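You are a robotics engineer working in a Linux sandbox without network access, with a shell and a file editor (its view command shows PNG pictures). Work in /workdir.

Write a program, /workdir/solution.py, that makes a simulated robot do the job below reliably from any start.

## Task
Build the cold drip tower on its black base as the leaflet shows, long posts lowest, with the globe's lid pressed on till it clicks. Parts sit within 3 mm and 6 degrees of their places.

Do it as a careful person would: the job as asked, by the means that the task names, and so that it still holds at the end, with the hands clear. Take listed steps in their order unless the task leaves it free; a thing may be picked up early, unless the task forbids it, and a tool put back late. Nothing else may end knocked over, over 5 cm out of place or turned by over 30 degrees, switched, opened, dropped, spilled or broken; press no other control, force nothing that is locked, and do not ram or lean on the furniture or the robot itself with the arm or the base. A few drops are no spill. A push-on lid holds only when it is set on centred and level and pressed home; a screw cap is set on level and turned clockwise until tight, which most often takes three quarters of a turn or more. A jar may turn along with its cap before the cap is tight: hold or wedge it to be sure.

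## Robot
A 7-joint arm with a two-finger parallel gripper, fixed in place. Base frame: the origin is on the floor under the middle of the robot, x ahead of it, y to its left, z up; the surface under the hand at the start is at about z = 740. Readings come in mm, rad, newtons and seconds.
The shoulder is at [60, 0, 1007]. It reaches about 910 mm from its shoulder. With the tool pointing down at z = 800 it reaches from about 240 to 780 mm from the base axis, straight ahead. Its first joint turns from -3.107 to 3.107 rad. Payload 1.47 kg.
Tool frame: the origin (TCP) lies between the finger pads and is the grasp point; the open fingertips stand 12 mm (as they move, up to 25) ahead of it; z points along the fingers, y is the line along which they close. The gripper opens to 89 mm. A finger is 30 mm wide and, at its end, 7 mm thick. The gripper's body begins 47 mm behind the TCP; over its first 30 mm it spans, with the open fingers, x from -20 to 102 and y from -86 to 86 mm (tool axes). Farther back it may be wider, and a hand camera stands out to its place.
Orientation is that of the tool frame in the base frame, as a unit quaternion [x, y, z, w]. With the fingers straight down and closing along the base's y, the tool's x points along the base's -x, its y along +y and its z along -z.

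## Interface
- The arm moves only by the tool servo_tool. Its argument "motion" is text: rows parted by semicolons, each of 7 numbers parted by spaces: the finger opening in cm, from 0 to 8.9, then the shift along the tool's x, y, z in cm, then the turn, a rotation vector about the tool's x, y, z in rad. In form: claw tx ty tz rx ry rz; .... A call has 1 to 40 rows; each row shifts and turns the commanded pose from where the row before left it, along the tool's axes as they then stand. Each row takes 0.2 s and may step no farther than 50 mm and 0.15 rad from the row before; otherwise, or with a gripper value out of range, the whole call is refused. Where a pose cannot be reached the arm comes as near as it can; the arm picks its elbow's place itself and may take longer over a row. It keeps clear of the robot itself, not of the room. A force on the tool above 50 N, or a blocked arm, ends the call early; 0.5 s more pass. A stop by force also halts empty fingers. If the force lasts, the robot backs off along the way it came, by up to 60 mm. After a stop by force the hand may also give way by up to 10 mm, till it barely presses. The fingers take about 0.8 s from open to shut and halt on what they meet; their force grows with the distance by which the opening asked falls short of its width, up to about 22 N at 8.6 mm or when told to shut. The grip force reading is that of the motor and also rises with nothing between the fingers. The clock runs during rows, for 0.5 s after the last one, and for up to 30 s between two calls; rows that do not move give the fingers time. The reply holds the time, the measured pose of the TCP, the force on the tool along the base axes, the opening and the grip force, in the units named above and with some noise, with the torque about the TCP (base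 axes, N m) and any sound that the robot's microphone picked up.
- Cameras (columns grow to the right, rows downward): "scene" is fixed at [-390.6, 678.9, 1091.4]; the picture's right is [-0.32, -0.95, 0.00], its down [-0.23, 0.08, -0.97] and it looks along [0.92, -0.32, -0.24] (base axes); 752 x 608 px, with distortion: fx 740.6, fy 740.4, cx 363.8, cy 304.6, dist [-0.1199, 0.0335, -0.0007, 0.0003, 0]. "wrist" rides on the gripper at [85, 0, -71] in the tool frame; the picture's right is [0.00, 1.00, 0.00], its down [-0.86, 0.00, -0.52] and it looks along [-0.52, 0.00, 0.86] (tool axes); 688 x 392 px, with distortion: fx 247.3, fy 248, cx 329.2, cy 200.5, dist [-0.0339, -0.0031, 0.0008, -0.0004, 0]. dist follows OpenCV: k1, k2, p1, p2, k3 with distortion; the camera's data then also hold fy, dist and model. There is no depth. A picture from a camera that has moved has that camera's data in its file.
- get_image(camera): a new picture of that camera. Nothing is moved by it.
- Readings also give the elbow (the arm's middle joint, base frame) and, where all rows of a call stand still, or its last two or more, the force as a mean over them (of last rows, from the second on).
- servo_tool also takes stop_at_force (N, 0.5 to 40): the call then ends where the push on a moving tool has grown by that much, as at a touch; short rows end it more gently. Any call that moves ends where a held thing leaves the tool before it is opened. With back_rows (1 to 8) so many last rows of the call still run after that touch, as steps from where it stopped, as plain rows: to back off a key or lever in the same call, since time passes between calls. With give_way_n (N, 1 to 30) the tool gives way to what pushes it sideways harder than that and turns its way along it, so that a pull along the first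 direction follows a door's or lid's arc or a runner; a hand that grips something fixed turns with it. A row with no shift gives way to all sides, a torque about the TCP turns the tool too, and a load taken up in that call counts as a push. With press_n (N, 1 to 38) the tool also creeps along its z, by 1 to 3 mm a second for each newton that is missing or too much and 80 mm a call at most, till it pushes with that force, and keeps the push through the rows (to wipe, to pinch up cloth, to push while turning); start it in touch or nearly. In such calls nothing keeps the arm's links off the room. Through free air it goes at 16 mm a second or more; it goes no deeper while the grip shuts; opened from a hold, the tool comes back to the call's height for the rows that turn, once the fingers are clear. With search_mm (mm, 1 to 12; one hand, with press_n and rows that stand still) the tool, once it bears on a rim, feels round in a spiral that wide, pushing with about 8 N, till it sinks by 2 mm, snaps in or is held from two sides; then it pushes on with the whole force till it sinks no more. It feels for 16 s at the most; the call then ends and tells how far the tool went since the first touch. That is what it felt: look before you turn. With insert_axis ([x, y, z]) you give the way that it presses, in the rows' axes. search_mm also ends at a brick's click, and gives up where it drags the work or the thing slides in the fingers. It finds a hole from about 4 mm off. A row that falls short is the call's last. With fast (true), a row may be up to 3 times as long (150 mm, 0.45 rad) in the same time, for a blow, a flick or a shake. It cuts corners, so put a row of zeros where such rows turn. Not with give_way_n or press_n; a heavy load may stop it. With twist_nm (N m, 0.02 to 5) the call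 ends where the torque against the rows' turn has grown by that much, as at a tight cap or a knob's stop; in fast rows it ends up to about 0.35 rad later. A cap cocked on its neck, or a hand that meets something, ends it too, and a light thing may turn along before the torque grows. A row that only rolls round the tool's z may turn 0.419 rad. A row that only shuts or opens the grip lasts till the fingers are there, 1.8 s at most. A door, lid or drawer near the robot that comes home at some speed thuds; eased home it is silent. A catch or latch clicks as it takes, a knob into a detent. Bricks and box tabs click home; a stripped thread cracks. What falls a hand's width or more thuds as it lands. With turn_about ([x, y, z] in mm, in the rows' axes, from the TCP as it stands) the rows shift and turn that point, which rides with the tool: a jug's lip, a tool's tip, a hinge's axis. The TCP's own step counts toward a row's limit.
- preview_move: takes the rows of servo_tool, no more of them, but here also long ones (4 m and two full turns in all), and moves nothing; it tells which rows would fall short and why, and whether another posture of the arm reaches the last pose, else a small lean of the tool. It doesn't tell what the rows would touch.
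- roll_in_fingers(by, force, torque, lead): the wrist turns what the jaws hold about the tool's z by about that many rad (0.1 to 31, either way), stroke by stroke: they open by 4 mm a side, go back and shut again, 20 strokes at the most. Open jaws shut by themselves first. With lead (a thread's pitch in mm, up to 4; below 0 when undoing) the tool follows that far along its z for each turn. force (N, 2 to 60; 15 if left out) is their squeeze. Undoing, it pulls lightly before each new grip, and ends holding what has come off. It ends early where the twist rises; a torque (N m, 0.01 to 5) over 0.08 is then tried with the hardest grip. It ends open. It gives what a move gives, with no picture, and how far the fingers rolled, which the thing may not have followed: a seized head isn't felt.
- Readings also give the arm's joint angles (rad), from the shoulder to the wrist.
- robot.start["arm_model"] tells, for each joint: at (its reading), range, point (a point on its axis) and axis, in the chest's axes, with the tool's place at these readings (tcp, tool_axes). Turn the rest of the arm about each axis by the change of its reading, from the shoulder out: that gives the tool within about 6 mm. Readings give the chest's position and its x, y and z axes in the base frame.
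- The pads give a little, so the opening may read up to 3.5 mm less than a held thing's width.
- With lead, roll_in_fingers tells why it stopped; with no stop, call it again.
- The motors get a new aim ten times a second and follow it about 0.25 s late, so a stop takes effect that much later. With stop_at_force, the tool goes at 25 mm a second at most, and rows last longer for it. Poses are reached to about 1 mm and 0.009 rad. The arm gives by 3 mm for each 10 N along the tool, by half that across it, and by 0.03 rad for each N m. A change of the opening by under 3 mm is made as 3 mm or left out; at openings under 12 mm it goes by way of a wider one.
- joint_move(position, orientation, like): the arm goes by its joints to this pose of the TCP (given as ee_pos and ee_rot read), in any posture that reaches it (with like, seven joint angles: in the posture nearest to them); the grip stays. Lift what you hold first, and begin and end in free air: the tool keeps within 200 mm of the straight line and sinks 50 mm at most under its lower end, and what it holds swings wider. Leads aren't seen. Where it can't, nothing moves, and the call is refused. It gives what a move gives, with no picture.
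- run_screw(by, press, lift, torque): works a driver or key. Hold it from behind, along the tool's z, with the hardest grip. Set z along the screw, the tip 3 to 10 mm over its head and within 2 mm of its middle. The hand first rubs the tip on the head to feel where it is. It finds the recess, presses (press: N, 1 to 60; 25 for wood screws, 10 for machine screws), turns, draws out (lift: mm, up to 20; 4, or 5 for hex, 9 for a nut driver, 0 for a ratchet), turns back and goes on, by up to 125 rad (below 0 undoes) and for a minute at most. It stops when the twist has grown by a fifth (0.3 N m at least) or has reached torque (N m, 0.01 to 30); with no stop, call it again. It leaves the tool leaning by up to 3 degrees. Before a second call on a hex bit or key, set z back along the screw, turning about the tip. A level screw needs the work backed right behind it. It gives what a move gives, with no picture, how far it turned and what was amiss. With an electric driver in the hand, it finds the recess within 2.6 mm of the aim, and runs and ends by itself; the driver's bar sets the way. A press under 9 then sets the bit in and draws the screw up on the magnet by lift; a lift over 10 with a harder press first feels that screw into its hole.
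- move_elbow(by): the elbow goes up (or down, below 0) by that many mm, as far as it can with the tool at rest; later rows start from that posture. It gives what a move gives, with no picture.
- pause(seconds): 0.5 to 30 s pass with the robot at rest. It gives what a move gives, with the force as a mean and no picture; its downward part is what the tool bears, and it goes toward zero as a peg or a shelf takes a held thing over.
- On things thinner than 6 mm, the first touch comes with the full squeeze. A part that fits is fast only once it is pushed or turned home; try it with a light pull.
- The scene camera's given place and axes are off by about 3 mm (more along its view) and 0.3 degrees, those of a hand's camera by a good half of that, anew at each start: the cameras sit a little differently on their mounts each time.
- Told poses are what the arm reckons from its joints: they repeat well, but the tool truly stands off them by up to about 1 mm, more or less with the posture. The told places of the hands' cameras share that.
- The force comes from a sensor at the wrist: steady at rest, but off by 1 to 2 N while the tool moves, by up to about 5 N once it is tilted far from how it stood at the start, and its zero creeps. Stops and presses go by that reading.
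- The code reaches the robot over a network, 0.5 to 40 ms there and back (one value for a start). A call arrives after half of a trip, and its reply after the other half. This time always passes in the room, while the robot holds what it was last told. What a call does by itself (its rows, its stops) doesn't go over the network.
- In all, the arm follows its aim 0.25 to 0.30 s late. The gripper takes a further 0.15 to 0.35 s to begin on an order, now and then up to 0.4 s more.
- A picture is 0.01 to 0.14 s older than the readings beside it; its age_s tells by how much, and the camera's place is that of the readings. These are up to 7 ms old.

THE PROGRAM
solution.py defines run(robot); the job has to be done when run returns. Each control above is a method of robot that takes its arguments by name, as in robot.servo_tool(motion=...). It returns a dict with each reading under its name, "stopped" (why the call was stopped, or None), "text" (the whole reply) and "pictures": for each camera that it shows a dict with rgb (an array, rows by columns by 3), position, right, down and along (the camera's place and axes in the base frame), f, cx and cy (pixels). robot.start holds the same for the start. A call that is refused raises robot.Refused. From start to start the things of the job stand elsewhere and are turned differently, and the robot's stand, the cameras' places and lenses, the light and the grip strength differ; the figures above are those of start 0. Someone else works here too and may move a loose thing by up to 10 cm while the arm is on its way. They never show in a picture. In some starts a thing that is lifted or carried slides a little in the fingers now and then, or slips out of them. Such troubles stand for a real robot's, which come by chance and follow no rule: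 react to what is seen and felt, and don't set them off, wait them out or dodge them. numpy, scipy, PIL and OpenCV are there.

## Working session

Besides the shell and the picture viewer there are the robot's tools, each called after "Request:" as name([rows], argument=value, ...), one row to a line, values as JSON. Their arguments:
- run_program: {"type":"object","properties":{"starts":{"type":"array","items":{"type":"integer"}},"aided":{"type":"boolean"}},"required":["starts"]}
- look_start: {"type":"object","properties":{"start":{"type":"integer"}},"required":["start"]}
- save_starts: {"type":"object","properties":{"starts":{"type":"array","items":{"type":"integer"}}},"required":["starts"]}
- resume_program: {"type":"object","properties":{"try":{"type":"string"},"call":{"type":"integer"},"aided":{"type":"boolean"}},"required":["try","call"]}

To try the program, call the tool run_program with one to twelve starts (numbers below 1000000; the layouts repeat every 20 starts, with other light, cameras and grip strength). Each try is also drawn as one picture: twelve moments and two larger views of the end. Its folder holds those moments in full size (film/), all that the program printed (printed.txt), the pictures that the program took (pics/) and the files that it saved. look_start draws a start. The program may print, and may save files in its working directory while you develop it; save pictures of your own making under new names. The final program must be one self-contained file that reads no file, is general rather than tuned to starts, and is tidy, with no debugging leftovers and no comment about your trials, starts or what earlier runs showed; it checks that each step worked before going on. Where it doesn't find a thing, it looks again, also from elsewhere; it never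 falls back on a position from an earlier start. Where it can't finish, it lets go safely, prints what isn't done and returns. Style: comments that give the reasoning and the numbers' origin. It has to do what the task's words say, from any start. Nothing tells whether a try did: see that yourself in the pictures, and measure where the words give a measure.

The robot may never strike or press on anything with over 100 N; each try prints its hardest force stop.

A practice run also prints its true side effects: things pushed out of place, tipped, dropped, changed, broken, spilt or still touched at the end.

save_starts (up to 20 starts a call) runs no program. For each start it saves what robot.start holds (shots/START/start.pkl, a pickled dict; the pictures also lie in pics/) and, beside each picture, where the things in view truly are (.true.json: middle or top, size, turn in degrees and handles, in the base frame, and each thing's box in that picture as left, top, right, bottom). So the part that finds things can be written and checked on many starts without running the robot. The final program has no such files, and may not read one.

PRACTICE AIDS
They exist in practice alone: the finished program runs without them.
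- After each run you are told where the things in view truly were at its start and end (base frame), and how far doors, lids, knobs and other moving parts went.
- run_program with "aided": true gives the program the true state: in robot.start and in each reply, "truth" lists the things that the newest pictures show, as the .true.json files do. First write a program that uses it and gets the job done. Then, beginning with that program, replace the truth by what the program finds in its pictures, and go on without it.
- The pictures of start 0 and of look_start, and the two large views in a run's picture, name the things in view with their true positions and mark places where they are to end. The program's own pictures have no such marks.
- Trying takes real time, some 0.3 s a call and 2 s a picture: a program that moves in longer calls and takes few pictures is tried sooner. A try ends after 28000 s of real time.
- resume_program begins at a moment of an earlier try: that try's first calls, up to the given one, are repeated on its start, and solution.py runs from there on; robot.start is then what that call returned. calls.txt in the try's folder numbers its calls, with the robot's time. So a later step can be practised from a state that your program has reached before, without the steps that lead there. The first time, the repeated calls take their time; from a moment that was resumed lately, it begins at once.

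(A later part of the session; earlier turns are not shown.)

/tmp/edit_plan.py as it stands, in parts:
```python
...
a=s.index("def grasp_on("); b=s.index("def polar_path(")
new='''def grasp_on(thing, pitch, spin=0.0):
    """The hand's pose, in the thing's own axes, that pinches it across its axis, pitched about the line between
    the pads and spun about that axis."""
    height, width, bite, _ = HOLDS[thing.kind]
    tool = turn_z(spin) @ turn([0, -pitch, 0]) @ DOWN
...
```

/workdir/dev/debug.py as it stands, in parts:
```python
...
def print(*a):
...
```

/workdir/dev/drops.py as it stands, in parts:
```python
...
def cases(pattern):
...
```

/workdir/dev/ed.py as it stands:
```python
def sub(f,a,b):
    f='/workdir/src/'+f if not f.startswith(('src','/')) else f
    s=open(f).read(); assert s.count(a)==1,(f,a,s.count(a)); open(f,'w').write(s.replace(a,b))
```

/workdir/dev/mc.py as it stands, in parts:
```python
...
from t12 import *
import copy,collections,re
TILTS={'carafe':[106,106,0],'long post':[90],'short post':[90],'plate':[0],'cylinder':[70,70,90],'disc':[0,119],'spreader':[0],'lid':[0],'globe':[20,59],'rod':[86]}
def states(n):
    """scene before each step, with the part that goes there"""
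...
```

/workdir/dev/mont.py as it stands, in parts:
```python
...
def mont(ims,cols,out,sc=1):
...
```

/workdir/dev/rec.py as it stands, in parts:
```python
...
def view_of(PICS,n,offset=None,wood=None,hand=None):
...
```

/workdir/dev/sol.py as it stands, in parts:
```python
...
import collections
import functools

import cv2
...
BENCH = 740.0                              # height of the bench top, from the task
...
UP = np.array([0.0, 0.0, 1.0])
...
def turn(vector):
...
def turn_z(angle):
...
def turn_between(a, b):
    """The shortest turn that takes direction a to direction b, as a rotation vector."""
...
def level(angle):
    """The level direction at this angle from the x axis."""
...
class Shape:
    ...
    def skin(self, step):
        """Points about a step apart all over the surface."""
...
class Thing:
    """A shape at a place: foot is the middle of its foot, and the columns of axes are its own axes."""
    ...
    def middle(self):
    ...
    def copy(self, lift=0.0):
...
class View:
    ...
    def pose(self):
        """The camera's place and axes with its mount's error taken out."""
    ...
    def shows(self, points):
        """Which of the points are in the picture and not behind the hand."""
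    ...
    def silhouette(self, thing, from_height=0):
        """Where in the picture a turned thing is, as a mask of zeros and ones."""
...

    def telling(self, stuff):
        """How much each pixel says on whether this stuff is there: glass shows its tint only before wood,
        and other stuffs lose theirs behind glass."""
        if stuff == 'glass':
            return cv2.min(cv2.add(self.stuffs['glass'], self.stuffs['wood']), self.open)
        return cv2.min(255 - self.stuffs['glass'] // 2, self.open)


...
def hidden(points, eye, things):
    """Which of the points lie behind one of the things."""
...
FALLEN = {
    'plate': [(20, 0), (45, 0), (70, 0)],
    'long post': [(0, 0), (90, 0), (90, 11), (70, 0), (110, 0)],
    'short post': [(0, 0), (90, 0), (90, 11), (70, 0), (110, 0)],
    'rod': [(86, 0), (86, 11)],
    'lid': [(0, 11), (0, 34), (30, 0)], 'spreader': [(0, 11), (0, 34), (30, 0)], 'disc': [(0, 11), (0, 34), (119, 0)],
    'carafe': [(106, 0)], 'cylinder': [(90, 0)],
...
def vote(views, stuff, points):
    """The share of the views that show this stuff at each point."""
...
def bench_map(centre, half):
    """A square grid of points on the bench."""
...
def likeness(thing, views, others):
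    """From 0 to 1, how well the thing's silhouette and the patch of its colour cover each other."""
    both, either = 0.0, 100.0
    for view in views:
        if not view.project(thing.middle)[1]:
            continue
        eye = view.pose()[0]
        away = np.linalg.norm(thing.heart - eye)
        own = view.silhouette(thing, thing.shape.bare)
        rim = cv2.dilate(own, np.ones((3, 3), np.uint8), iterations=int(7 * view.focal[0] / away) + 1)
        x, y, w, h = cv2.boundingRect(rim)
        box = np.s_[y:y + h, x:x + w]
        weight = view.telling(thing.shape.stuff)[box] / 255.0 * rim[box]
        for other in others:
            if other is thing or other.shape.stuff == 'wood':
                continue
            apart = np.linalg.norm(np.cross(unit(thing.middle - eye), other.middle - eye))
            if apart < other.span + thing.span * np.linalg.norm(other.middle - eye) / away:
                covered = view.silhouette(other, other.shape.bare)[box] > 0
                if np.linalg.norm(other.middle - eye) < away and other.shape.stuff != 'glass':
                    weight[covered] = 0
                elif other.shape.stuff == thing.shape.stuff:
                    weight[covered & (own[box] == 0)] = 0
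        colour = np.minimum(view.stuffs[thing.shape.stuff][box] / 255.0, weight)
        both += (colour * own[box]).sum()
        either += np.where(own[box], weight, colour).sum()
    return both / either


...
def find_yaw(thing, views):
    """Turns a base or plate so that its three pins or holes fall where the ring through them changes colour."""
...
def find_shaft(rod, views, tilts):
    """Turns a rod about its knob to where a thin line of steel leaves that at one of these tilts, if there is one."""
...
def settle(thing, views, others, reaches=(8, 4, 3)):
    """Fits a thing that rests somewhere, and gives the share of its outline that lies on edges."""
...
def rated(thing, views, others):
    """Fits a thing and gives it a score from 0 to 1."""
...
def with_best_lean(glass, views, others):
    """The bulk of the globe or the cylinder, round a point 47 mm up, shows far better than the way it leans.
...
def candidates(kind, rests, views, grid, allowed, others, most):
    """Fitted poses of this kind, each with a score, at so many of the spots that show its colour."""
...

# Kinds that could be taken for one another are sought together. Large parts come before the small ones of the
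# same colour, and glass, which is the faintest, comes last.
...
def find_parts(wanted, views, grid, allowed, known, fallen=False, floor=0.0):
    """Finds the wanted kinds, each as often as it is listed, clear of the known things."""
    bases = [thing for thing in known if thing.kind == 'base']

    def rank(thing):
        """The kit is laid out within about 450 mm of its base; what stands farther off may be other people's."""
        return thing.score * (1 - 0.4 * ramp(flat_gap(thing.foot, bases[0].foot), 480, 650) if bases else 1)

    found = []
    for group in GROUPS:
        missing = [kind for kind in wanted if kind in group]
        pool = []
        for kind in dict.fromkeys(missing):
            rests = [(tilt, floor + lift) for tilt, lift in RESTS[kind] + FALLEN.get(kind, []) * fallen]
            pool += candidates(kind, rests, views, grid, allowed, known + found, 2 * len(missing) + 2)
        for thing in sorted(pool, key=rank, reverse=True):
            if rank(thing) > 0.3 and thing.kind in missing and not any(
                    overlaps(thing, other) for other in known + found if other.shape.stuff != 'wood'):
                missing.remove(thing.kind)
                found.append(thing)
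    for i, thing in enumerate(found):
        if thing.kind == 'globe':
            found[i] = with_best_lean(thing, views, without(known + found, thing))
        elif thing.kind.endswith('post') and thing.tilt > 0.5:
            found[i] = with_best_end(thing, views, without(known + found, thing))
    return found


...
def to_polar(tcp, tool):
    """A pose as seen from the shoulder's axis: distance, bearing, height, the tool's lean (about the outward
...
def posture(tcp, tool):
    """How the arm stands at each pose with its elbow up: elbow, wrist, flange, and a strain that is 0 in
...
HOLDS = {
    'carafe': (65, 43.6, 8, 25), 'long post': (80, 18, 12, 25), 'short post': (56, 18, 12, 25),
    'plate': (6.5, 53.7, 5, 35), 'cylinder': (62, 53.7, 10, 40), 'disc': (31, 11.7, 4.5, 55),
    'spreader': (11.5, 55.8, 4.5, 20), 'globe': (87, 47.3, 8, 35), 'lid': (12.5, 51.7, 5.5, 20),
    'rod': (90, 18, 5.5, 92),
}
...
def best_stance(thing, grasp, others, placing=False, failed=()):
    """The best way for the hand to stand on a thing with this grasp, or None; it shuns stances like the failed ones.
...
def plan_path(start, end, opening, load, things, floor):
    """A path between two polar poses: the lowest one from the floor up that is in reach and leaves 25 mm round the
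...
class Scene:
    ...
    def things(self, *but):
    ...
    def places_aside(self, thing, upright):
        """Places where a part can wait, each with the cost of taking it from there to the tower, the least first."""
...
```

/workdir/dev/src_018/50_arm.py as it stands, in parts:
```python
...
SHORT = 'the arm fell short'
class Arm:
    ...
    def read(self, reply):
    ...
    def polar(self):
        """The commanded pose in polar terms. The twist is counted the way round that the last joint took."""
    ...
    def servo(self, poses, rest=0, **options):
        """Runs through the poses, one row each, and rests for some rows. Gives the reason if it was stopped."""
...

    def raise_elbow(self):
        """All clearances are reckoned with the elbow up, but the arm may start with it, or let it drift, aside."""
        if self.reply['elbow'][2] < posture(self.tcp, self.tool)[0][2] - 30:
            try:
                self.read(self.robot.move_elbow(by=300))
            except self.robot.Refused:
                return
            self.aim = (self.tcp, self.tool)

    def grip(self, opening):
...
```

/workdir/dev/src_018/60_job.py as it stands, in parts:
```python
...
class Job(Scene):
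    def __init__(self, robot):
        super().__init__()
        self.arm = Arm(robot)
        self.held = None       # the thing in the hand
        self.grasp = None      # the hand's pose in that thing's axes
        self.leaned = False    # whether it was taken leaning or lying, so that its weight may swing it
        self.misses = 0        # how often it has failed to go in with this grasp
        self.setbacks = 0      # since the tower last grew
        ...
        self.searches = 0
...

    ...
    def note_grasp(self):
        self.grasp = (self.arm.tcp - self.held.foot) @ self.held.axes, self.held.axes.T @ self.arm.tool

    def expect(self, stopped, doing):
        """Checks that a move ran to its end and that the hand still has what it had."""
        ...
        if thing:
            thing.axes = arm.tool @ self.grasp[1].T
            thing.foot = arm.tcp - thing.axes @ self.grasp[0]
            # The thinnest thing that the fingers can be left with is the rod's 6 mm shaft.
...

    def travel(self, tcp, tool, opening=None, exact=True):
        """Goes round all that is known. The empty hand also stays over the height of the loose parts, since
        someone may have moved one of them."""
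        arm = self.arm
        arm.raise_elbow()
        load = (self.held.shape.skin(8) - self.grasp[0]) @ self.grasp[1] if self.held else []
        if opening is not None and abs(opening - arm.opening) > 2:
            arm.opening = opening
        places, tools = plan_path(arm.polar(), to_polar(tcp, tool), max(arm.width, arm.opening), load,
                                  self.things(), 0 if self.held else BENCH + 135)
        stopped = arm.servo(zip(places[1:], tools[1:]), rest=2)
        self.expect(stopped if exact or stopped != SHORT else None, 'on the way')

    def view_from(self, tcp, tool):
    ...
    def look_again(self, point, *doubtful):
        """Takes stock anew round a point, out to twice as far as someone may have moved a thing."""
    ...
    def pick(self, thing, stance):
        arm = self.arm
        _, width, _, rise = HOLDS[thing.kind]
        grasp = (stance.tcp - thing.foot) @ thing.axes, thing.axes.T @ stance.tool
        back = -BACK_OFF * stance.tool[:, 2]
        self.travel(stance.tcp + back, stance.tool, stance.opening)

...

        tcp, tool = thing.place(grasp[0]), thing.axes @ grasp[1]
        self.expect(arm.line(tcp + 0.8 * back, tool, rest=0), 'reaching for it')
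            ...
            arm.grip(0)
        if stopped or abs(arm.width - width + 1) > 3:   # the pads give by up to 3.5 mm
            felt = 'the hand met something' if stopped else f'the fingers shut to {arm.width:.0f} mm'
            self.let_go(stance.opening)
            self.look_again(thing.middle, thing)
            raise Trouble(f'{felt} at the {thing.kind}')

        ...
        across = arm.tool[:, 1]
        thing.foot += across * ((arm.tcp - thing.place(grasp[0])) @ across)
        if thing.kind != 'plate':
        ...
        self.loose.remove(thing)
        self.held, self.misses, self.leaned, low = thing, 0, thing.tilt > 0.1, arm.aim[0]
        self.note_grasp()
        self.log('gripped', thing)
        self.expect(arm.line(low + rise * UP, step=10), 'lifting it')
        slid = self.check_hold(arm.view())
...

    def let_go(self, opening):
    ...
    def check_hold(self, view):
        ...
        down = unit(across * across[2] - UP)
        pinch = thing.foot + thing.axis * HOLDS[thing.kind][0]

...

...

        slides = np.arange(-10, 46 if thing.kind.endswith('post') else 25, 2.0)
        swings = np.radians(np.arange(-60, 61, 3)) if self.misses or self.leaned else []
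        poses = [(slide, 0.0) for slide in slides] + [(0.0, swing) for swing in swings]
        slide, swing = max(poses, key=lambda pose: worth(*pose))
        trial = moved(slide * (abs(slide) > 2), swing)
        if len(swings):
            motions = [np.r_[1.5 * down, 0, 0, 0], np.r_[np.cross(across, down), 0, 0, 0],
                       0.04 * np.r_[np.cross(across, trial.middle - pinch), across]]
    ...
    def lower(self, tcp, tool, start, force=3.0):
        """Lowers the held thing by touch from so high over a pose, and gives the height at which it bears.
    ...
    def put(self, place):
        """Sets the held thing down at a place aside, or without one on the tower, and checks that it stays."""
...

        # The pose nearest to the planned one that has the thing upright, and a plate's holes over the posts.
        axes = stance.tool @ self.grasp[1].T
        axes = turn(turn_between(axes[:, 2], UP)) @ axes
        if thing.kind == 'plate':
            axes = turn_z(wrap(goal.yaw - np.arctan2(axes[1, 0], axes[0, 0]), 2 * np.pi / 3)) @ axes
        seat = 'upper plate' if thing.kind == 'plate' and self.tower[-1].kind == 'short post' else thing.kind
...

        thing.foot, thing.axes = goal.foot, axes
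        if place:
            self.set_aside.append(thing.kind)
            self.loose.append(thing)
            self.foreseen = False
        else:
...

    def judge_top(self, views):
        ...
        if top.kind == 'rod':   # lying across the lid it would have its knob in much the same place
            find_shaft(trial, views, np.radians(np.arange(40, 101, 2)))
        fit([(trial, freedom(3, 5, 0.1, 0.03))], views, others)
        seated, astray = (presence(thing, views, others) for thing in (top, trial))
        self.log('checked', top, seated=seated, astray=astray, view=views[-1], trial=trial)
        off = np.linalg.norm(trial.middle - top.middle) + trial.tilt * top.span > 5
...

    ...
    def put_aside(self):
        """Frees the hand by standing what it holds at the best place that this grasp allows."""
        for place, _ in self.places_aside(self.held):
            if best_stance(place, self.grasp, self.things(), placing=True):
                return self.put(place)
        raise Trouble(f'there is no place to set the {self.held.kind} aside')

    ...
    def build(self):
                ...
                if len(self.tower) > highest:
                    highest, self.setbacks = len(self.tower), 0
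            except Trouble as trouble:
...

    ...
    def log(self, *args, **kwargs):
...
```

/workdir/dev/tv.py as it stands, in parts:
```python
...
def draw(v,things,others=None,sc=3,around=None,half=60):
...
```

```bash
cd /workdir/dev; python3 - <<'E'
from ed import sub
f='60_job.py'
p='/workdir/src/'+f
s=open(p).read()
s=s.replace('self.grasp[0]','self.grasp.tcp').replace('self.grasp[1]','self.grasp.tool')
open(p,'w').write(s)
sub(f,"self.grasp = None      # the hand's pose in that thing's axes","self.grasp = None      # and how the hand has it")
sub(f,'''        self.grasp = (self.arm.tcp - self.held.foot) @ self.held.axes, self.held.axes.T @ self.arm.tool
''','''        self.grasp = self.grasp._replace(tcp=(self.arm.tcp - self.held.foot) @ self.held.axes,
                                         tool=self.held.axes.T @ self.arm.tool)
''')
sub(f,'''    def travel(self, tcp, tool, opening=None, exact=True):
        """Goes round all that is known. The empty hand also stays over the height of the loose parts, since
        someone may have moved one of them."""
        arm = self.arm
        arm.raise_elbow()
        load = (self.held.shape.skin(8) - self.grasp.tcp) @ self.grasp.tool if self.held else []
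        if opening is not None and abs(opening - arm.opening) > 2:
            arm.opening = opening
        places, tools = plan_path(arm.polar(), to_polar(tcp, tool), max(arm.width, arm.opening), load,
                                  self.things(), 0 if self.held else BENCH + 135)
        stopped = arm.servo(zip(places[1:], tools[1:]), rest=2)
        self.expect(stopped if exact or stopped != SHORT else None, 'on the way')
''','''    def go_round(self, polar, exact):
        """Goes round all that is known. The empty hand also stays over the height of the loose parts, since
        someone may have moved one of them."""
        arm = self.arm
        load = (self.held.shape.skin(8) - self.grasp.tcp) @ self.grasp.tool if self.held else []
        places, tools = plan_path(arm.polar(), polar, max(arm.width, arm.opening), load, self.things(),
                                  0 if self.held else BENCH + 135)
        stopped = arm.servo(zip(places[1:], tools[1:]), rest=2)
        self.expect(stopped if exact or stopped != SHORT else None, 'on the way')

    def travel(self, tcp, tool, opening=None, exact=True):
        """Puts the arm into a good posture and takes the hand to a pose."""
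        arm = self.arm
        arm.raise_elbow()
        if opening is not None and abs(opening - arm.opening) > 2:
            arm.opening = opening
        # With the upper arm upright the first and third joints share an axis, and can creep against each other
        # till the first meets its stop at 3.1. In that same posture they are turned back without swinging the hand.
        first, bearing = arm.reply['joint angles'][0], arm.polar()[1]
        if abs(first) > 2.9 or (abs(first - bearing) > 1.5 and not self.held):
            self.go_round(np.array([460, bearing - np.clip(bearing, -0.3, 0.3), 1170, 0, 0, 0]), exact=False)
            if arm.tcp[2] > 1100:
                arm.unwind()
                self.log('unwound', first=first, joints=np.array(arm.reply['joint angles']))
        self.go_round(to_polar(tcp, tool), exact)
''')
sub(f,'''        _, width, _, rise = HOLDS[thing.kind]
        grasp = (stance.tcp - thing.foot) @ thing.axes, thing.axes.T @ stance.tool
''','''        grasp = stance.grasp._replace(tcp=(stance.tcp - thing.foot) @ thing.axes, tool=thing.axes.T @ stance.tool)
''')
sub(f,"tcp, tool = thing.place(grasp[0]), thing.axes @ grasp[1]","tcp, tool = thing.place(grasp.tcp), thing.axes @ grasp.tool")
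sub(f,"abs(arm.width - width + 1) > 3:","abs(arm.width - grasp.width + 1) > 3:")
sub(f,'''            self.let_go(stance.opening)
            self.look_again(thing.middle, thing)
''','''            self.failed.append(stance)
            self.let_go(stance.opening)
            self.look_again(thing.middle, thing)
''')
sub(f,"thing.place(grasp[0])) @ across)","thing.place(grasp.tcp)) @ across)")
sub(f,'''        self.held, self.misses, self.leaned, low = thing, 0, thing.tilt > 0.1, arm.aim[0]
''','''        self.held, self.grasp, self.misses, self.leaned, low = thing, grasp, 0, thing.tilt > 0.1, arm.aim[0]
''')
sub(f,"low + rise * UP","low + HOLDS[thing.kind][3] * UP")
sub(f,"thing.axis * HOLDS[thing.kind][0]","thing.axis * self.grasp.height")
sub(f,'''        swings = np.radians(np.arange(-60, 61, 3)) if self.misses or self.leaned else []
''','''        swings = [swing for swing in np.radians(np.arange(-60, 61, 3))
                  if self.misses or (self.leaned and abs(swing) > 0.06)]
''')
sub(f,"        if len(swings):\n","        if self.misses or swing:\n")
sub(f,'''        # The pose nearest to the planned one that has the thing upright, and a plate's holes over the posts.
        axes = stance.tool @ self.grasp.tool.T
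        axes = turn(turn_between(axes[:, 2], UP)) @ axes
        if thing.kind == 'plate':
''','''        # The pose nearest to the planned one that has the thing's axis right, and a plate's holes over the posts.
        axes = stance.tool @ self.grasp.tool.T
        axes = turn(turn_between(axes[:, 2], goal.axis)) @ axes
        if place:
            self.set_aside.append(thing.kind)
        if goal.tilt > 0.1:   # it rolls or tips when it is let go, so it has to be found anew
            self.lower(goal.foot + axes @ self.grasp.tcp, axes @ self.grasp.tool, 20)
            self.let_go(stance.opening)
            self.dropped = True
            return self.look_again(goal.middle)
        if thing.kind == 'plate':
''')
sub(f,'''        if place:
            self.set_aside.append(thing.kind)
            self.loose.append(thing)
''','''        if place:
            self.loose.append(thing)
''')
sub(f,'''        for place, _ in self.places_aside(self.held):
            if best_stance(place, self.grasp, self.things(), placing=True):
                return self.put(place)
''','''        for upright in (True, False):
            for place, _ in self.places_aside(self.held, upright):
                if best_stance(place, self.grasp, self.things(), placing=True):
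                    return self.put(place)
''')
sub(f,'Frees the hand by standing what it holds','Frees the hand by putting what it holds')
sub(f,"highest, self.setbacks = len(self.tower), 0","highest, self.setbacks, self.failed = len(self.tower), 0, []")
sub(f,'''            find_shaft(trial, views, np.radians(np.arange(40, 101, 2)))
''','''            find_shaft(trial, views, np.radians(np.arange(40, 101, 2)))
        elif top.kind in ('globe', 'cylinder') and len(views) > 1:
            trial = with_best_lean(trial, views, others)
''')
sub('50_arm.py','''    def raise_elbow(self):
        """All clearances are reckoned with the elbow up, but the arm may start with it, or let it drift, aside."""
        if self.reply['elbow'][2] < posture(self.tcp, self.tool)[0][2] - 30:
            try:
                self.read(self.robot.move_elbow(by=300))
            except self.robot.Refused:
                return
            self.aim = (self.tcp, self.tool)
''','''    def change_posture(self, control, **arguments):
        """If the robot refuses, the arm carries on in the posture that it has."""
        try:
            self.read(control(**arguments))
        except self.robot.Refused:
            return
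        self.aim = (self.tcp, self.tool)

    def raise_elbow(self):
        """All clearances are reckoned with the elbow up, but the arm may start with it, or let it drift, aside."""
        if self.reply['elbow'][2] < posture(self.tcp, self.tool)[0][2] - 30:
            self.change_posture(self.robot.move_elbow, by=300)

    def unwind(self):
        """Keeps the hand's pose, and takes the posture with all rolling joints in the middle of their ranges."""
        self.change_posture(self.robot.joint_move, position=self.reply['ee_pos'], orientation=self.reply['ee_rot'],
                            like=[float(self.polar()[1]), 0, 0, 1.7, 0, 1.7, 0])
''')
E
grep -n 'grasp\[' ../src/*.py; grep -n -A40 'DROP cyl' ../runs/020_start226/log.txt | cut -c1-170 | grep -v touch | head -30;  grep -n -A400 'DROP cyl' ../runs/020_start226/log.txt | grep -E 'hold|plan|Setback|touch' | cut -c1-150 | awk '/touch/{n++; if(n%6!=1) next} {print}' | head -50; cat /tmp/mc_?.txt | cut -c1-150
```

```text
66:DROP cylinder at row 2 tcp [609.2, -27.2, 993.3]
67-!! Setback: the cylinder slipped out of the fingers while on the way
68-  156 found cylinder score 0.58 at [668.1  14.4 768.8] ERR[0.1 0.4 0.8] tilt 71/70
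69-  163 tower base support 0.73 moved [-0.2 -0.7  0. ] ERR[-0.   0.5  0. ] tilt 0/0 yaw -0.6 TRIAL ERR[-0.3 -0.1  0. ] tilt 0/0 yaw -0.6
70-  163 checked plate seated 0.76 astray 0.79 ERR[-0.1 -0.5  0. ] tilt 0/0 yaw 0.4 TRIAL ERR[-0.1  0.2  0.4] tilt 0/0 yaw 0.3
71-163 plan cylinder cost 2.23 polar [612.    0.1 784.1  -0.7   0.    1.3] opening 73.70 aside None cam [ 1.3 -0.4  3.8] t 326.40 cpu 50.38
72-  165 seen cylinder there 0.50 ERR[-0.1  0.3  1.3] tilt 70/70
73-  171 gripped cylinder  F[-0.7 -0.3  0.3] w54.1
74-  173 hold cylinder slide 0.00 swing 0.00 there 0.58 ERR[ 0.7 -0.4  1.4] tilt 70/70 TRIAL ERR[ 0.6 -0.6  1.8] tilt 70/70
75-  175 hold cylinder slide 0.00 swing -3.00 there 0.55 ERR[-0.9  0.5 -0.2] tilt 0/1 TRIAL ERR[-1.6  1.3 -0.4] tilt 3/1
76-  175 tower plate support 0.52 moved [0.7 1.3 0. ] ERR[-0.1 -0.5  0. ] tilt 0/0 yaw 0.4 TRIAL ERR[0.6 0.7 0. ] tilt 0/0 yaw 0.4
84-!! Setback: the cylinder did not go into its place
85-  210 hold cylinder slide 0.00 swing -3.00 there 0.50 ERR[-1.   1.7  0.1] tilt 0/2 TRIAL ERR[-1.6  2.3 -0.7] tilt 3/2
86-  210 tower plate support 0.52 moved [ 0.4 -0.5  0. ] ERR[0.6 0.7 0. ] tilt 0/0 yaw 0.4 TRIAL ERR[1.  0.3 0. ] tilt 0/0 yaw 0.4
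67-!! Setback: the cylinder slipped out of the fingers while on the way
71-163 plan cylinder cost 2.23 polar [612.    0.1 784.1  -0.7   0.    1.3] opening 73.70 aside None cam [ 1.3 -0.4  3.8] t 326.40 cpu 50.38
74-  173 hold cylinder slide 0.00 swing 0.00 there 0.58 ERR[ 0.7 -0.4  1.4] tilt 70/70 TRIAL ERR[ 0.6 -0.6  1.8] tilt 70/70
75-  175 hold cylinder slide 0.00 swing -3.00 there 0.55 ERR[-0.9  0.5 -0.2] tilt 0/1 TRIAL ERR[-1.6  1.3 -0.4] tilt 3/1
77-  180 touch cylinder left [ 0.3 -0.  14.2] F[-0.9 -0.3  0.7] w54.1
83-  207 touch cylinder left [ 0.2 -0.1 14.4] F[-0.9  0.   0.7] w54.1
84-!! Setback: the cylinder did not go into its place
85-  210 hold cylinder slide 0.00 swing -3.00 there 0.50 ERR[-1.   1.7  0.1] tilt 0/2 TRIAL ERR[-1.6  2.3 -0.7] tilt 3/2
92-  241 touch cylinder left [ 0.5  0.3 13.8] F[-1.   0.1  0.9] w54.1
98-  272 touch cylinder left [ 0.8  0.4 12.7] F[-1.2 -0.2  1.2] w54.1
104-  298 touch cylinder left [ 0.4  0.1 13.9] F[-0.9  0.   0.6] w54.1
110-!! Setback: the cylinder did not go into its place
111-  328 hold cylinder slide -4.00 swing 0.00 there 0.37 ERR[-1.4 -1.  -1.5] tilt 0/6 TRIAL ERR[-1.4 -1.   2.5] tilt 0/6
112-  331 touch cylinder left [ 0.3  0.6 16.5] F[-0.7  0.1  0.9] w53.6
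118-  359 touch cylinder left [-0.3 -0.4 16.1] F[-0.1  0.1  1. ] w53.6
124-  382 touch cylinder left [-0.2  0.1 17.3] F[-0.2  0.1  0.5] w53.6
130-  409 touch cylinder left [-0.3 -0.5 17.1] F[-0.7  0.1  1. ] w53.6
135-!! Setback: the cylinder did not go into its place
136-  435 hold cylinder slide 0.00 swing -6.00 there 0.48 ERR[-1.6  1.7  3.5] tilt 0/6 TRIAL ERR[-3.6  3.2  3.4] tilt 6/6
139-  440 touch cylinder left [ 0.3 -0.5 17.3] F[-1.2  0.1  0.9] w53.6
145-  470 touch cylinder left [ 0.4 -0.  16.8] F[-0.5  0.4  0.8] w53.6
151-  492 touch cylinder left [ 0.2  0.3 17.4] F[-0.9  0.3  1. ] w53.6
157-  519 touch cylinder left [ 0.3  0.  16.3] F[-0.5  0.1  0.6] w53.6
161-!! Setback: the cylinder did not go into its place
162-  540 hold cylinder slide 0.00 swing 0.00 there 0.36 ERR[-4.4 -1.1  2. ] tilt 0/12 TRIAL ERR[-4.4 -1.1  1.9] tilt 0/12
165-  554 touch cylinder left [-0.2  0.  17.4] F[-0.5 -0.3  0.7] w53.6
171-  581 touch cylinder left [-0.1 -0.4 15.5] F[-0.3 -0.2  1. ] w53.1
177-  609 touch cylinder left [-0.   0.  16.7] F[-0.6 -0.3  0.7] w53.1
183-  642 touch cylinder left [ 0.7 -0.1 15.4] F[-0.1 -0.5  0.3] w53.1
186-!! Setback: the cylinder did not go into its place
187-  657 hold cylinder slide 2.00 swing 0.00 there 0.45 ERR[-2.5  2.5  5.4] tilt 0/12 TRIAL ERR[-2.2  2.2  4.5] tilt 0/12
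192-  670 touch cylinder left [ 0.   0.3 18.2] F[-0.7  0.1  1.2] w52.9
198-  703 touch cylinder left [-0.  -0.5 19.6] F[-0.8  0.2  1. ] w52.9
204-  734 touch cylinder left [ 0.5 -0.8 19.3] F[-0.3  0.1  1.8] w52.9
210-  761 touch cylinder left [ 0.1  0.4 20. ] F[-0.5  0.2  0.5] w52.9
212-!! Setback: the cylinder did not go into its place
213-  768 hold cylinder slide 0.00 swing 9.00 there 0.34 ERR[-3.4 -1.5  4.5] tilt 0/12 TRIAL ERR[ 0.2 -0.7  4.7] tilt 9/12
216-776 plan cylinder cost 0.40 polar [577.6  -0.3 820.5   0.    0.    0. ] opening 73.70 aside None cam [ 1.3 -0.4  3.8] t 1267.80 cpu 63.88
219-  784 hold cylinder slide 0.00 swing 0.00 there 0.53 ERR[-0.9 -0.6 -0.1] tilt 0/0 TRIAL ERR[-0.9 -0.6 -0.1] tilt 0/0
220-  786 hold cylinder slide 0.00 swing 0.00 there 0.50 ERR[-0.2 -0.2  0. ] tilt 0/0 TRIAL ERR[-0.2 -0.2  0. ] tilt 0/0
224-794 plan disc cost 3.07 polar [539.8  -0.7 791.7   0.    0.   -0. ] opening 31.70 aside None cam [ 1.  -0.4  3.8] t 1301.70 cpu 65.36
227-  803 hold disc slide 0.00 swing 0.00 there 0.59 ERR[-0.8  0.1  0.5] tilt 0/0 TRIAL ERR[-0.8  0.1  0.5] tilt 0/0
228-  805 hold disc slide 0.00 swing 0.00 there 0.50 ERR[-0.5  0.2  0.3] tilt 0/0 TRIAL ERR[-0.5  0.2  0.3] tilt 0/0
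232-811 plan spreader cost 2.30 polar [730.6  -0.6 769.    0.   -0.3   0.1] opening 75.80 aside None cam [ 0.9 -0.4  3.8] t 1333.80 cpu 66.37
235-  818 hold spreader slide 0.00 swing 0.00 there 0.75 ERR[ 0.  -0.1  0. ] tilt 0/0 TRIAL ERR[ 0.  -0.1  0. ] tilt 0/0
236-  820 hold spreader slide 0.00 swing 0.00 there 0.80 ERR[-0.1 -0.1  0.1] tilt 0/0 TRIAL ERR[-0.1 -0.1  0.1] tilt 0/0
238-  825 touch spreader left [0.7 0.2 0.1] F[0.1 0.2 1.1] w55.7
240-828 plan short post cost 0.44 polar [532.8   0.7 819.3   0.    0.   -0. ] opening 38.00 aside None cam [ 0.9 -0.4  3.8] t 1364.10 cpu 67.55
243-  836 hold short post slide 0.00 swing 0.00 there 0.77 ERR[-1.2 -0.2 -0.5] tilt 0/1 TRIAL ERR[-1.2 -0.2 -0.5] tilt 0/1
244-  838 hold short post slide 0.00 swing 0.00 there 0.76 ERR[-0.3  0.5  0.2] tilt 0/1 TRIAL ERR[-0.3  0.5  0.2] tilt 0/1
1 2 0 long post 90 0 r 437 tower 101 False ['0.5', 'NO long post'] 6s
0 1 0 long post 90 0 r 567 tower 114 True ['0.5', '4.3'] 1s
0 2 0 long post 90 0 r 477 tower 121 True ['0.5', 'aside long post 5.8 tilt 0', '0.3'] 11s
0 9 0 short post 90 0 r 512 tower 247 True ['0.6', 'aside plate 0.3 tilt 0', '4.3'] 6s
0 10 0 short post 90 0 r 426 tower 174 True ['aside short post 7.3 tilt 0', '0.5'] 6s
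1 2 0 long post 90 0 r 437 tower 101 False ['0.5', 'NO long post'] 3s
1 3 0 long post 90 0 r 614 tower 282 False ['NO long post'] 3s
1 8 0 short post 90 0 r 559 tower 137 False ['0.5', '0.4', 'NO short post'] 6s
1 10 0 short post 90 0 r 673 tower 319 True ['aside short post 8.2 tilt 0', '0.7'] 6s
2 1 0 long post 90 0 r 668 tower 119 False ['0.5', '0.6', 'NO long post'] 4s
2 3 0 long post 90 0 r 591 tower 147 True ['aside long post 9.4 tilt 0', '0.3'] 10s
2 9 0 short post 90 0 r 650 tower 149 True ['0.6', 'aside short post 5.7 tilt 0', '0.3'] 7s
2 10 0 short post 90 0 r 539 tower 179 True ['aside short post 7.0 tilt 0', '0.5'] 6s
3 1 0 long post 90 0 r 321 tower 176 False ['0.5', '0.5', 'NO long post'] 3s
3 2 0 long post 90 0 r 506 tower 104 False ['0.5', 'NO long post'] 5s
3 3 0 long post 90 10.5 r 600 tower 415 True ['aside long post 8.2 tilt 0', '0.4'] 10s
3 8 0 short post 90 0 r 399 tower 370 True ['0.5', '4.8'] 1s
3 9 0 short post 90 10.5 r 575 tower 340 True ['0.6', '3.7'] 1s
3 10 0 short post 90 0 r 494 tower 102 True ['aside short post 7.4 tilt 0', '0.5'] 7s
4 1 0 long post 90 0 r 532 tower 277 True ['0.4', '0.5', 'aside long post 6.8 tilt 0', '0.4'] 11s
4 2 0 long post 90 10.5 r 559 tower 381 False ['0.4', 'NO long post'] 7s
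4 3 0 long post 90 0 r 631 tower 333 True ['aside long post 5.4 tilt 0', '0.4'] 11s
4 8 0 short post 90 0 r 402 tower 304 True ['0.5', '4.0'] 1s
4 9 0 short post 90 0 r 558 tower 298 True ['0.4', 'aside short post 5.4 tilt 0', '0.4'] 7s
4 10 0 short post 90 0 r 630 tower 380 False ['NO short post'] 4s
5 1 0 long post 90 0 r 505 tower 332 True ['0.5', '0.6', 'aside long post 6.9 tilt 0', '0.4'] 10s
5 2 0 long post 90 0 r 523 tower 309 True ['0.5', '10.0'] 5s
5 3 0 long post 90 10.5 r 670 tower 460 False ['NO long post'] 5s
5 8 0 short post 90 10.5 r 663 tower 426 True ['0.6', '0.4', '4.0'] 2s
5 9 0 short post 90 0 r 513 tower 353 False ['0.5', 'NO short post'] 4s
6 1 0 long post 90 0 r 523 tower 454 True ['0.5', '0.6', 'aside long post 5.8 tilt 0', '0.5'] 10s
6 2 0 long post 90 0 r 570 tower 228 True ['0.6', 'aside long post 8.0 tilt 0', '0.5'] 10s
6 3 0 long post 90 0 r 585 tower 249 True ['aside long post 7.2 tilt 0', '0.4'] 9s
6 8 0 short post 90 0 r 554 tower 150 True ['0.5', '0.6', 'aside short post 6.9 tilt 0', '0.5'] 6s
7 1 0 long post 90 0 r 613 tower 116 True ['0.7', '0.7', 'aside long post 16.7 tilt 0', '0.4'] 10s
7 2 0 long post 90 10.5 r 729 tower 367 False ['0.9', 'NO long post'] 3s
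7 3 0 long post 90 0 r 582 tower 234 True ['aside long post 4.8 tilt 0', '0.4'] 9s
7 9 0 short post 90 0 r 680 tower 176 True ['0.7', '3.9'] 1s
8 1 0 long post 90 0 r 480 tower 322 False ['0.6', '0.8', 'NO long post'] 4s
8 3 0 long post 90 0 r 649 tower 191 True ['aside long post 5.1 tilt 0', '0.3'] 8s
8 8 0 short post 90 10.5 r 558 tower 319 False ['0.5', '0.7', 'NO short post'] 6s
8 9 0 short post 90 0 r 643 tower 301 True ['0.6', 'aside short post 9.9 tilt 0', '0.5'] 6s
8 10 0 short post 90 0 r 569 tower 198 True ['aside short post 6.3 tilt 0', '0.4'] 6s
9 2 0 long post 90 0 r 510 tower 274 True ['0.6', 'aside long post 6.8 tilt 0', '0.4'] 9s
9 3 0 long post 90 0 r 516 tower 108 True ['aside long post 4.1 tilt 0', '0.4'] 11s
9 8 0 short post 90 0 r 604 tower 238 True ['0.6', '3.9'] 1s
9 9 0 short post 90 0 r 584 tower 173 True ['0.6', 'aside short post 7.2 tilt 0', '0.5'] 7s
10 1 0 long post 90 0 r 676 tower 127 True ['0.5', '0.6', 'aside long post 13.4 tilt 0', '0.4'] 12s
10 2 0 long post 90 0 r 736 tower 485 False ['0.6', 'NO long post'] 3s
10 3 0 long post 90 0 r 551 tower 116 False ['NO long post'] 3s
10 8 0 short post 90 0 r 563 tower 155 True ['0.5', '4.4'] 2s
10 9 0 short post 90 0 r 586 tower 280 False ['0.4', 'NO short post'] 4s
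11 1 0 long post 90 0 r 642 tower 265 True ['0.6', '0.8', 'aside long post 10.0 tilt 0', '0.4'] 12s
11 2 0 long post 90 10.5 r 583 tower 299 False ['0.8', 'NO long post'] 8s
11 3 0 long post 90 0 r 612 tower 149 True ['aside long post 4.8 tilt 0', '0.4'] 10s
11 8 0 short post 90 0 r 499 tower 90 False ['0.6', '0.5', 'NO short post'] 5s
11 9 0 short post 90 0 r 578 tower 223 True ['0.5', 'aside plate 0.6 tilt 0', '5.0'] 7s
11 10 0 short post 90 0 r 612 tower 205 True ['aside short post 9.3 tilt 0', '0.5'] 5s
```

```bash
cd /workdir/dev; rm /tmp/mc_a.txt; python3 - <<'E'
from ed import sub
sub('60_job.py','''        for upright in (True, False):
            for place, _ in''','''        for upright in (True, False) if self.misses < 4 else (False, True):   # laying it down needs no aim
            for place, _ in''')
E
cat > t30.py <<'E'
from drops import *
ims=[]
for run,kind,ks,views,known,point,t in cases('020_start231'):
    if kind!='disc': continue
    R,P,C=load(run); r=R[-1]
    c=np.array(t['centre'],float)
    allv=[view_of(P,k,r['offset'],r['wood']) for k in sorted(P) if k>=ks[0]][:40]
    vs=[v for v in allv if v.shows(c[None])[0] and not hidden(c[None],v.pose()[0],known)[0]][:6]
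    for layer in (None,'steel','wood'):
      for v in vs:
        if layer: v.rgb=np.dstack([v.stuffs[layer]]*3)
        ims.append(draw(v,[],sc=3,around=c,half=40))
    print([round(np.linalg.norm(v.pose()[0]-c)) for v in vs])
mont(ims,len(vs),'/tmp/v/a.png')
E
python3 t30.py
```

```text
[336, 259, 201, 354, 462, 564]
```

View /tmp/v/a.png

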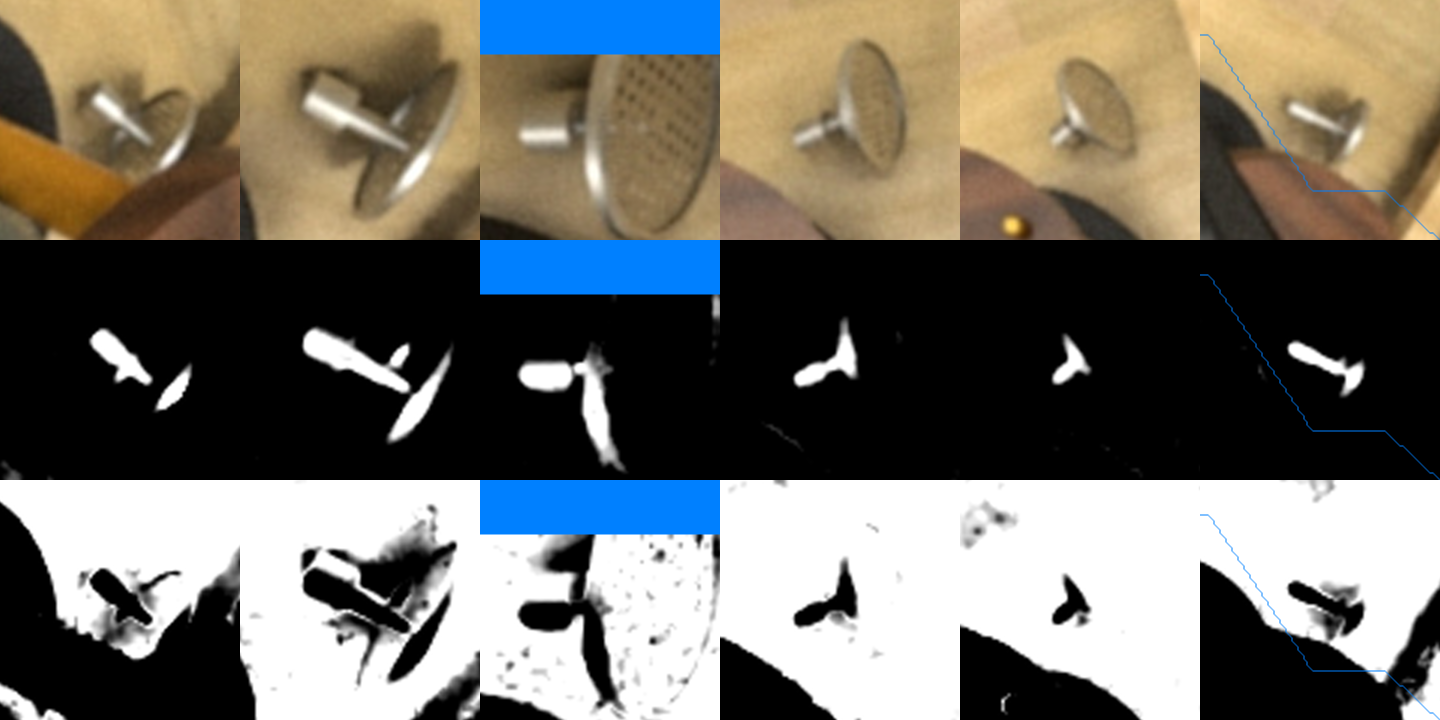

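```bash
cd /workdir/dev; python3 - <<'E'
from ed import sub
sub('00_head.py','import functools\n','import copy\nimport functools\n')
sub('20_see.py','''    def telling(self, stuff):''','''    def ignoring(self, things):
        """The same view with these things left out of it."""
        view = copy.copy(self)
        for thing in things:
            view.open = view.open * (1 - cv2.dilate(self.silhouette(thing), np.ones((5, 5), np.uint8)))
        return view

    def telling(self, stuff):''')
f='30_find.py'
sub(f,"""    'plate': [(20, 0), (45, 0), (70, 0)],\n""","")
sub(f,"'disc': [(0, 11), (0, 34), (119, 0)],","'disc': [(0, 11), (0, 34)],")
sub(f,'''# Kinds that could be taken''','''def fallen_disc(views, spots, others):
    """On its side, at 119 degrees, the disc mirrors the bench. Only its stem and the top of its rim gleam, as a T."""
    knob = 30 * UP
    gleams = np.r_[np.outer(np.arange(8, 35, 2), UP), 23 * level(np.radians(np.arange(60, 121, 10)))] - knob
    beside = np.array([(x, 0, z) for x in (-13, 13) for z in (15, 25, 35)]) - knob
    axes = turn_z(np.radians(np.arange(0, 360, 10))) @ turn([np.radians(119), 0, 0])
    knobs = spots + 8 * UP
    knobs = knobs[np.argsort(-vote(views, 'steel', knobs))[:400]]
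    on, off = (vote(views, 'steel', knobs[:, None, None] + marks @ axes.transpose(0, 2, 1)).mean(-1)
               for marks in (gleams, beside))
    i, j = np.unravel_index(np.argmax(on - off), on.shape)
    return [rated(Thing('disc', knobs[i] - axes[j] @ knob, axes[j]), views, others)] if (on - off).max() > 0.35 else []


def leaning_plate(views, spots, others):
    """A plate on its edge is sought all over, then in ever finer steps, where most of it falls on walnut."""
    own = [view.ignoring([other for other in others if other.shape.stuff == 'walnut']) for view in views]
    ring = level(np.linspace(0, 2 * np.pi, 16, endpoint=False))
    marks = np.r_[68 * ring, 46 * ring[::2], 26 * ring[::4]]

    def best_of(poses):
        """A pose is the middle's place on the bench and a turn about a level axis; the edge stands on the bench."""
        tilts = np.linalg.norm(poses[:, 2:], axis=1)
        middles = np.c_[poses[:, :2], BENCH + 71 * np.sin(tilts) + 6 * np.abs(np.cos(tilts))]
        axes = turn(np.c_[poses[:, 2:], 0 * tilts])
        i = np.argmax(vote(own, 'walnut', middles[:, None] + marks @ axes.transpose(0, 2, 1)).mean(1))
        return poses[i], Thing('plate', middles[i] - 6 * axes[i, :, 2], axes[i])

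    walnut = np.max([vote(own, 'walnut', spots + height * UP) for height in (20, 45, 70)], 0)
    places = np.unique(np.round(spots[np.argsort(-walnut)[:1500], :2] / 16), axis=0) * 16
    leans = np.concatenate([tilt * ring[:, :2] for tilt in (0.3, 0.8, 1.3)])
    pose, plate = best_of(np.array([[*place, *lean] for place in places for lean in leans]))
    steps = np.stack(np.meshgrid(*[(-1, 0, 1)] * 4), -1).reshape(-1, 4) * [8, 8, 0.12, 0.12]
    for scale in (1, 1, 1, 0.5, 0.5, 0.25):
        pose, plate = best_of(pose + scale * steps)
    settle(plate, views, others, (8, 4))
    find_yaw(plate, views)
    return [rated(plate, views, others)]


# Kinds that could be taken''')
sub(f,'''            pool += candidates(kind, rests, views, grid, allowed, known + found, 2 * len(missing) + 2)
''','''            pool += candidates(kind, rests, views, grid, allowed, known + found, 2 * len(missing) + 2)
            if fallen and not floor and kind in ('disc', 'plate') and allowed.any():
                pool += (fallen_disc if kind == 'disc' else leaning_plate)(views, grid[allowed], known + found)
''')
E
cat ../src/[0-9]*.py > sol.py; python3 t31.py; python3 drops.py '020_*' 'plate|disc'; cat /tmp/mc_[01].txt | cut -c1-150
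```

```text
[258, 260, 262, 264] [(np.float64(0.6601363752224316), array([574.26,  81.52, 808.35]), np.float64(72.1711037372295))] 0.4468545913696289
[290, 293, 295, 297] [(np.float64(0.6672003781180967), array([574.61,  81.75, 808.21]), np.float64(72.02001392649166))] 0.4805941581726074
[275, 277, 279, 281, 284, 286, 288] [(np.float64(0.6834148837350611), array([575.36,  82.63, 807.64]), np.float64(71.81369164954742))] 0.8745479583740234
020_start221 130 plate true ([402.0, 383.0, 796.0], 47) moved 54 | 1s
020_start224 153 plate true ([506.0, 477.0, 746.0], 0) moved 107 | 0.70 err [-0.  1.  0.] tilt 0 0s
020_start224 215 disc true ([587.0, -92.0, 757.0], 0) moved 73 | 0.57 err [-1.  1.  0.] tilt 0 0s
020_start226 889 plate true ([454.0, 218.0, 746.0], 0) moved 37 | 0.76 err [-1. -0.  0.] tilt 0 1s
020_start231 164 plate true ([480.0, 568.0, 746.0], 0) moved 45 | 0.74 err [-0.  0.  0.] tilt 0 1s
020_start231 379 disc true ([490.0, 357.0, 754.0], 119) moved 116 | 0s
020_start233 124 plate true ([480.0, 563.0, 746.0], 0) moved 104 | 0.75 err [ 2. -0.  0.] tilt 0 1s
020_start234 107 plate true ([451.0, 508.0, 746.0], 0) moved 65 | 0.76 err [-0. -1.  0.] tilt 0 1s
020_start234 160 disc true ([401.0, 66.0, 757.0], 0) moved 31 | 0.54 err [-1. -0.  0.] tilt 0 1s
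020_start235 102 plate true ([644.0, 269.0, 746.0], 0) moved 32 | 0.76 err [ 0. -1.  0.] tilt 0 1s
0 14 0 rod 86 0 r 639 tower 242 False ['NO rod'] 3s
1 2 0 long post 90 0 r 437 tower 101 False ['0.5', 'NO long post'] 6s
```

```bash
cd /workdir/dev; cat > t30.py <<'E'
from drops import *
import sol
ims=[]
for run,kind,ks,views,known,point,t in cases('020_start231'):
    if kind!='disc': continue
    R,P,C=load(run); r=R[-1]
    c=np.array(t['centre'],float); grid=bench_map(point,200)
    allv=[view_of(P,k,r['offset'],r['wood']) for k in sorted(P) if k>=ks[0]][:23]
    for vs in (allv[:4],allv[4:7],allv[7:15],allv[15:23]):
        knob = 30 * UP
        gleams = np.r_[np.outer(np.arange(8, 35, 2), UP), 23 * level(np.radians(np.arange(60, 121, 10)))] - knob
        beside = np.array([(x, 0, z) for x in (-13, 13) for z in (15, 25, 35)]) - knob
        axes = turn_z(np.radians(np.arange(0, 360, 10))) @ turn([np.radians(119), 0, 0])
        knobs = grid.reshape(-1,3) + 8 * UP
        knobs=knobs[np.linalg.norm(knobs-c,axis=1)<40]
        on, off = (vote(vs, 'steel', knobs[:, None, None] + marks @ axes.transpose(0, 2, 1)).mean(-1) for marks in (gleams, beside))
        i, j = np.unravel_index(np.argmax(on - off), on.shape)
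        d=Thing('disc', knobs[i] - axes[j] @ knob, axes[j]); m0=d.middle
        rated(d,vs,known)
        print(on[i,j],off[i,j],m0-c,d.middle-c,np.degrees(d.tilt),d.score,likeness(d,vs,known),[int(v.shows(c[None])[0])+2*int(hidden(c[None],v.pose()[0],known)[0]) for v in vs],[(x.score,x.middle-c) for x in fallen_disc(vs,grid.reshape(-1,3),known)])
E
python3 t30.py
```

```text
0.6401492304903648 0.00623885918003565 [-1.83  1.47  0.06] [ 0.04  1.48 -0.65] 119.84694002028822 0.22614300827913672 0.18123919674341463 [1, 0, 1, 1] [(np.float64(0.22614300827913672), array([ 0.04,  1.48, -0.65]))]
0.3697936764361299 0.0 [-1.83  1.47  0.06] [-1.41  0.2   0.4 ] 120.58102877165386 0.17324685868958525 0.130725631856771 [3, 1, 0] [(np.float64(0.17324685868958525), array([-1.41,  0.2 ,  0.4 ]))]
0.45071707540077843 0.0044950828386964995 [-1.83  1.47  0.06] [-1.03  0.14  0.33] 122.14618736034143 0.21359752643547417 0.1764703701094272 [1, 3, 3, 0, 1, 1, 1, 0] [(np.float64(0.21359752643547417), array([-1.03,  0.14,  0.33]))]
0.4534054022957686 0.027599462945298997 [-1.83  1.47  0.06] [-1.05  0.05  0.57] 122.44021575167848 0.17503012013444227 0.13021073230813082 [1, 1, 3, 1, 0, 1, 0, 1] [(np.float64(0.17503012013444227), array([-1.05,  0.05,  0.57]))]
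```

```bash
cd /workdir/dev; python3 - <<'E'
from ed import sub
sub('30_find.py','''    return both / either
''','''    if thing.kind == 'disc' and thing.tilt > 1.5:   # on its side only about a quarter of it looks like steel
        return min(4 * both / either, 0.6)
    return both / either
''')
E
cat ../src/[0-9]*.py > sol.py; python3 t30.py | cut -c60-200;  python3 drops.py '020_*' 'disc'; cat > t32.py <<'E'
# false alarms of the fallen searches where the part is absent or upright: views after other drops
from drops import *
for run,kind,ks,views,known,point,t in cases('020_*'):
    grid=bench_map(point,200); out=[]
    for k in ('disc','plate'):
        if k==kind: continue
        f=find_parts([k],views[:4],grid,np.ones(grid.shape[:2],bool),known,True)
        out+=['%s %.2f tilt %.0f %s'%(k,x.score,np.degrees(x.tilt),x.middle.round()) for x in f]
    if out: print(run,kind,out)
E
python3 t32.py; cat /tmp/mc_[01].txt | cut -c1-150
```

```text
[ 0.04  1.48 -0.65] 119.84694002028822 0.4114648358427263 0.6 [1, 0, 1, 1] [(np.float64(0.4114648358427263), array([ 0.04,  1.48, -0.65]))]
4 ] 120.58102877165386 0.3464937173791705 0.522902527427084 [3, 1, 0] [(np.float64(0.3464937173791705), array([-1.41,  0.2 ,  0.4 ]))]
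6] [-1.03  0.14  0.33] 122.14618736034143 0.39385462159933343 0.6 [1, 3, 3, 0, 1, 1, 1, 0] [(np.float64(0.39385462159933343), array([-1.03,  
 [-1.05  0.05  0.57] 122.44021575167848 0.35006024026888455 0.5208429292325233 [1, 1, 3, 1, 0, 1, 0, 1] [(np.float64(0.35006024026888455), ar
020_start224 215 disc true ([587.0, -92.0, 757.0], 0) moved 73 | 0.57 err [-1.  1.  0.] tilt 0 1s
020_start231 379 disc true ([490.0, 357.0, 754.0], 119) moved 116 | 0.41 err [ 0.  1. -1.] tilt 120 0s
020_start234 160 disc true ([401.0, 66.0, 757.0], 0) moved 31 | 0.54 err [-1. -0.  0.] tilt 0 1s
020_start220 carafe ['disc 0.40 tilt 0 [896. 238. 758.]', 'plate 0.37 tilt 39 [552. -93. 786.]']
020_start222 carafe ['disc 0.41 tilt 0 [701. 506. 768.]']
020_start225 spreader ['disc 0.40 tilt 0 [ 754. -319.  758.]']
020_start226 carafe ['disc 0.36 tilt 118 [ 755. -363.  754.]']
020_start231 cylinder ['disc 0.50 tilt 0 [782. 393. 758.]']
020_start231 cylinder ['disc 0.42 tilt 0 [697. 494. 758.]']
020_start232 globe ['disc 0.35 tilt 0 [707. 415. 758.]']
020_start234 lid ['disc 0.33 tilt 8 [710. 297. 792.]']
020_start235 cylinder ['plate 0.33 tilt 6 [440. 249. 758.]']
0 14 0 rod 86 0 r 639 tower 242 False ['NO rod'] 3s
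4 2 0 long post 90 10.5 r 559 tower 381 False ['0.4', 'NO long post'] 14s
1 2 0 long post 90 0 r 437 tower 101 False ['0.5', 'NO long post'] 6s
```

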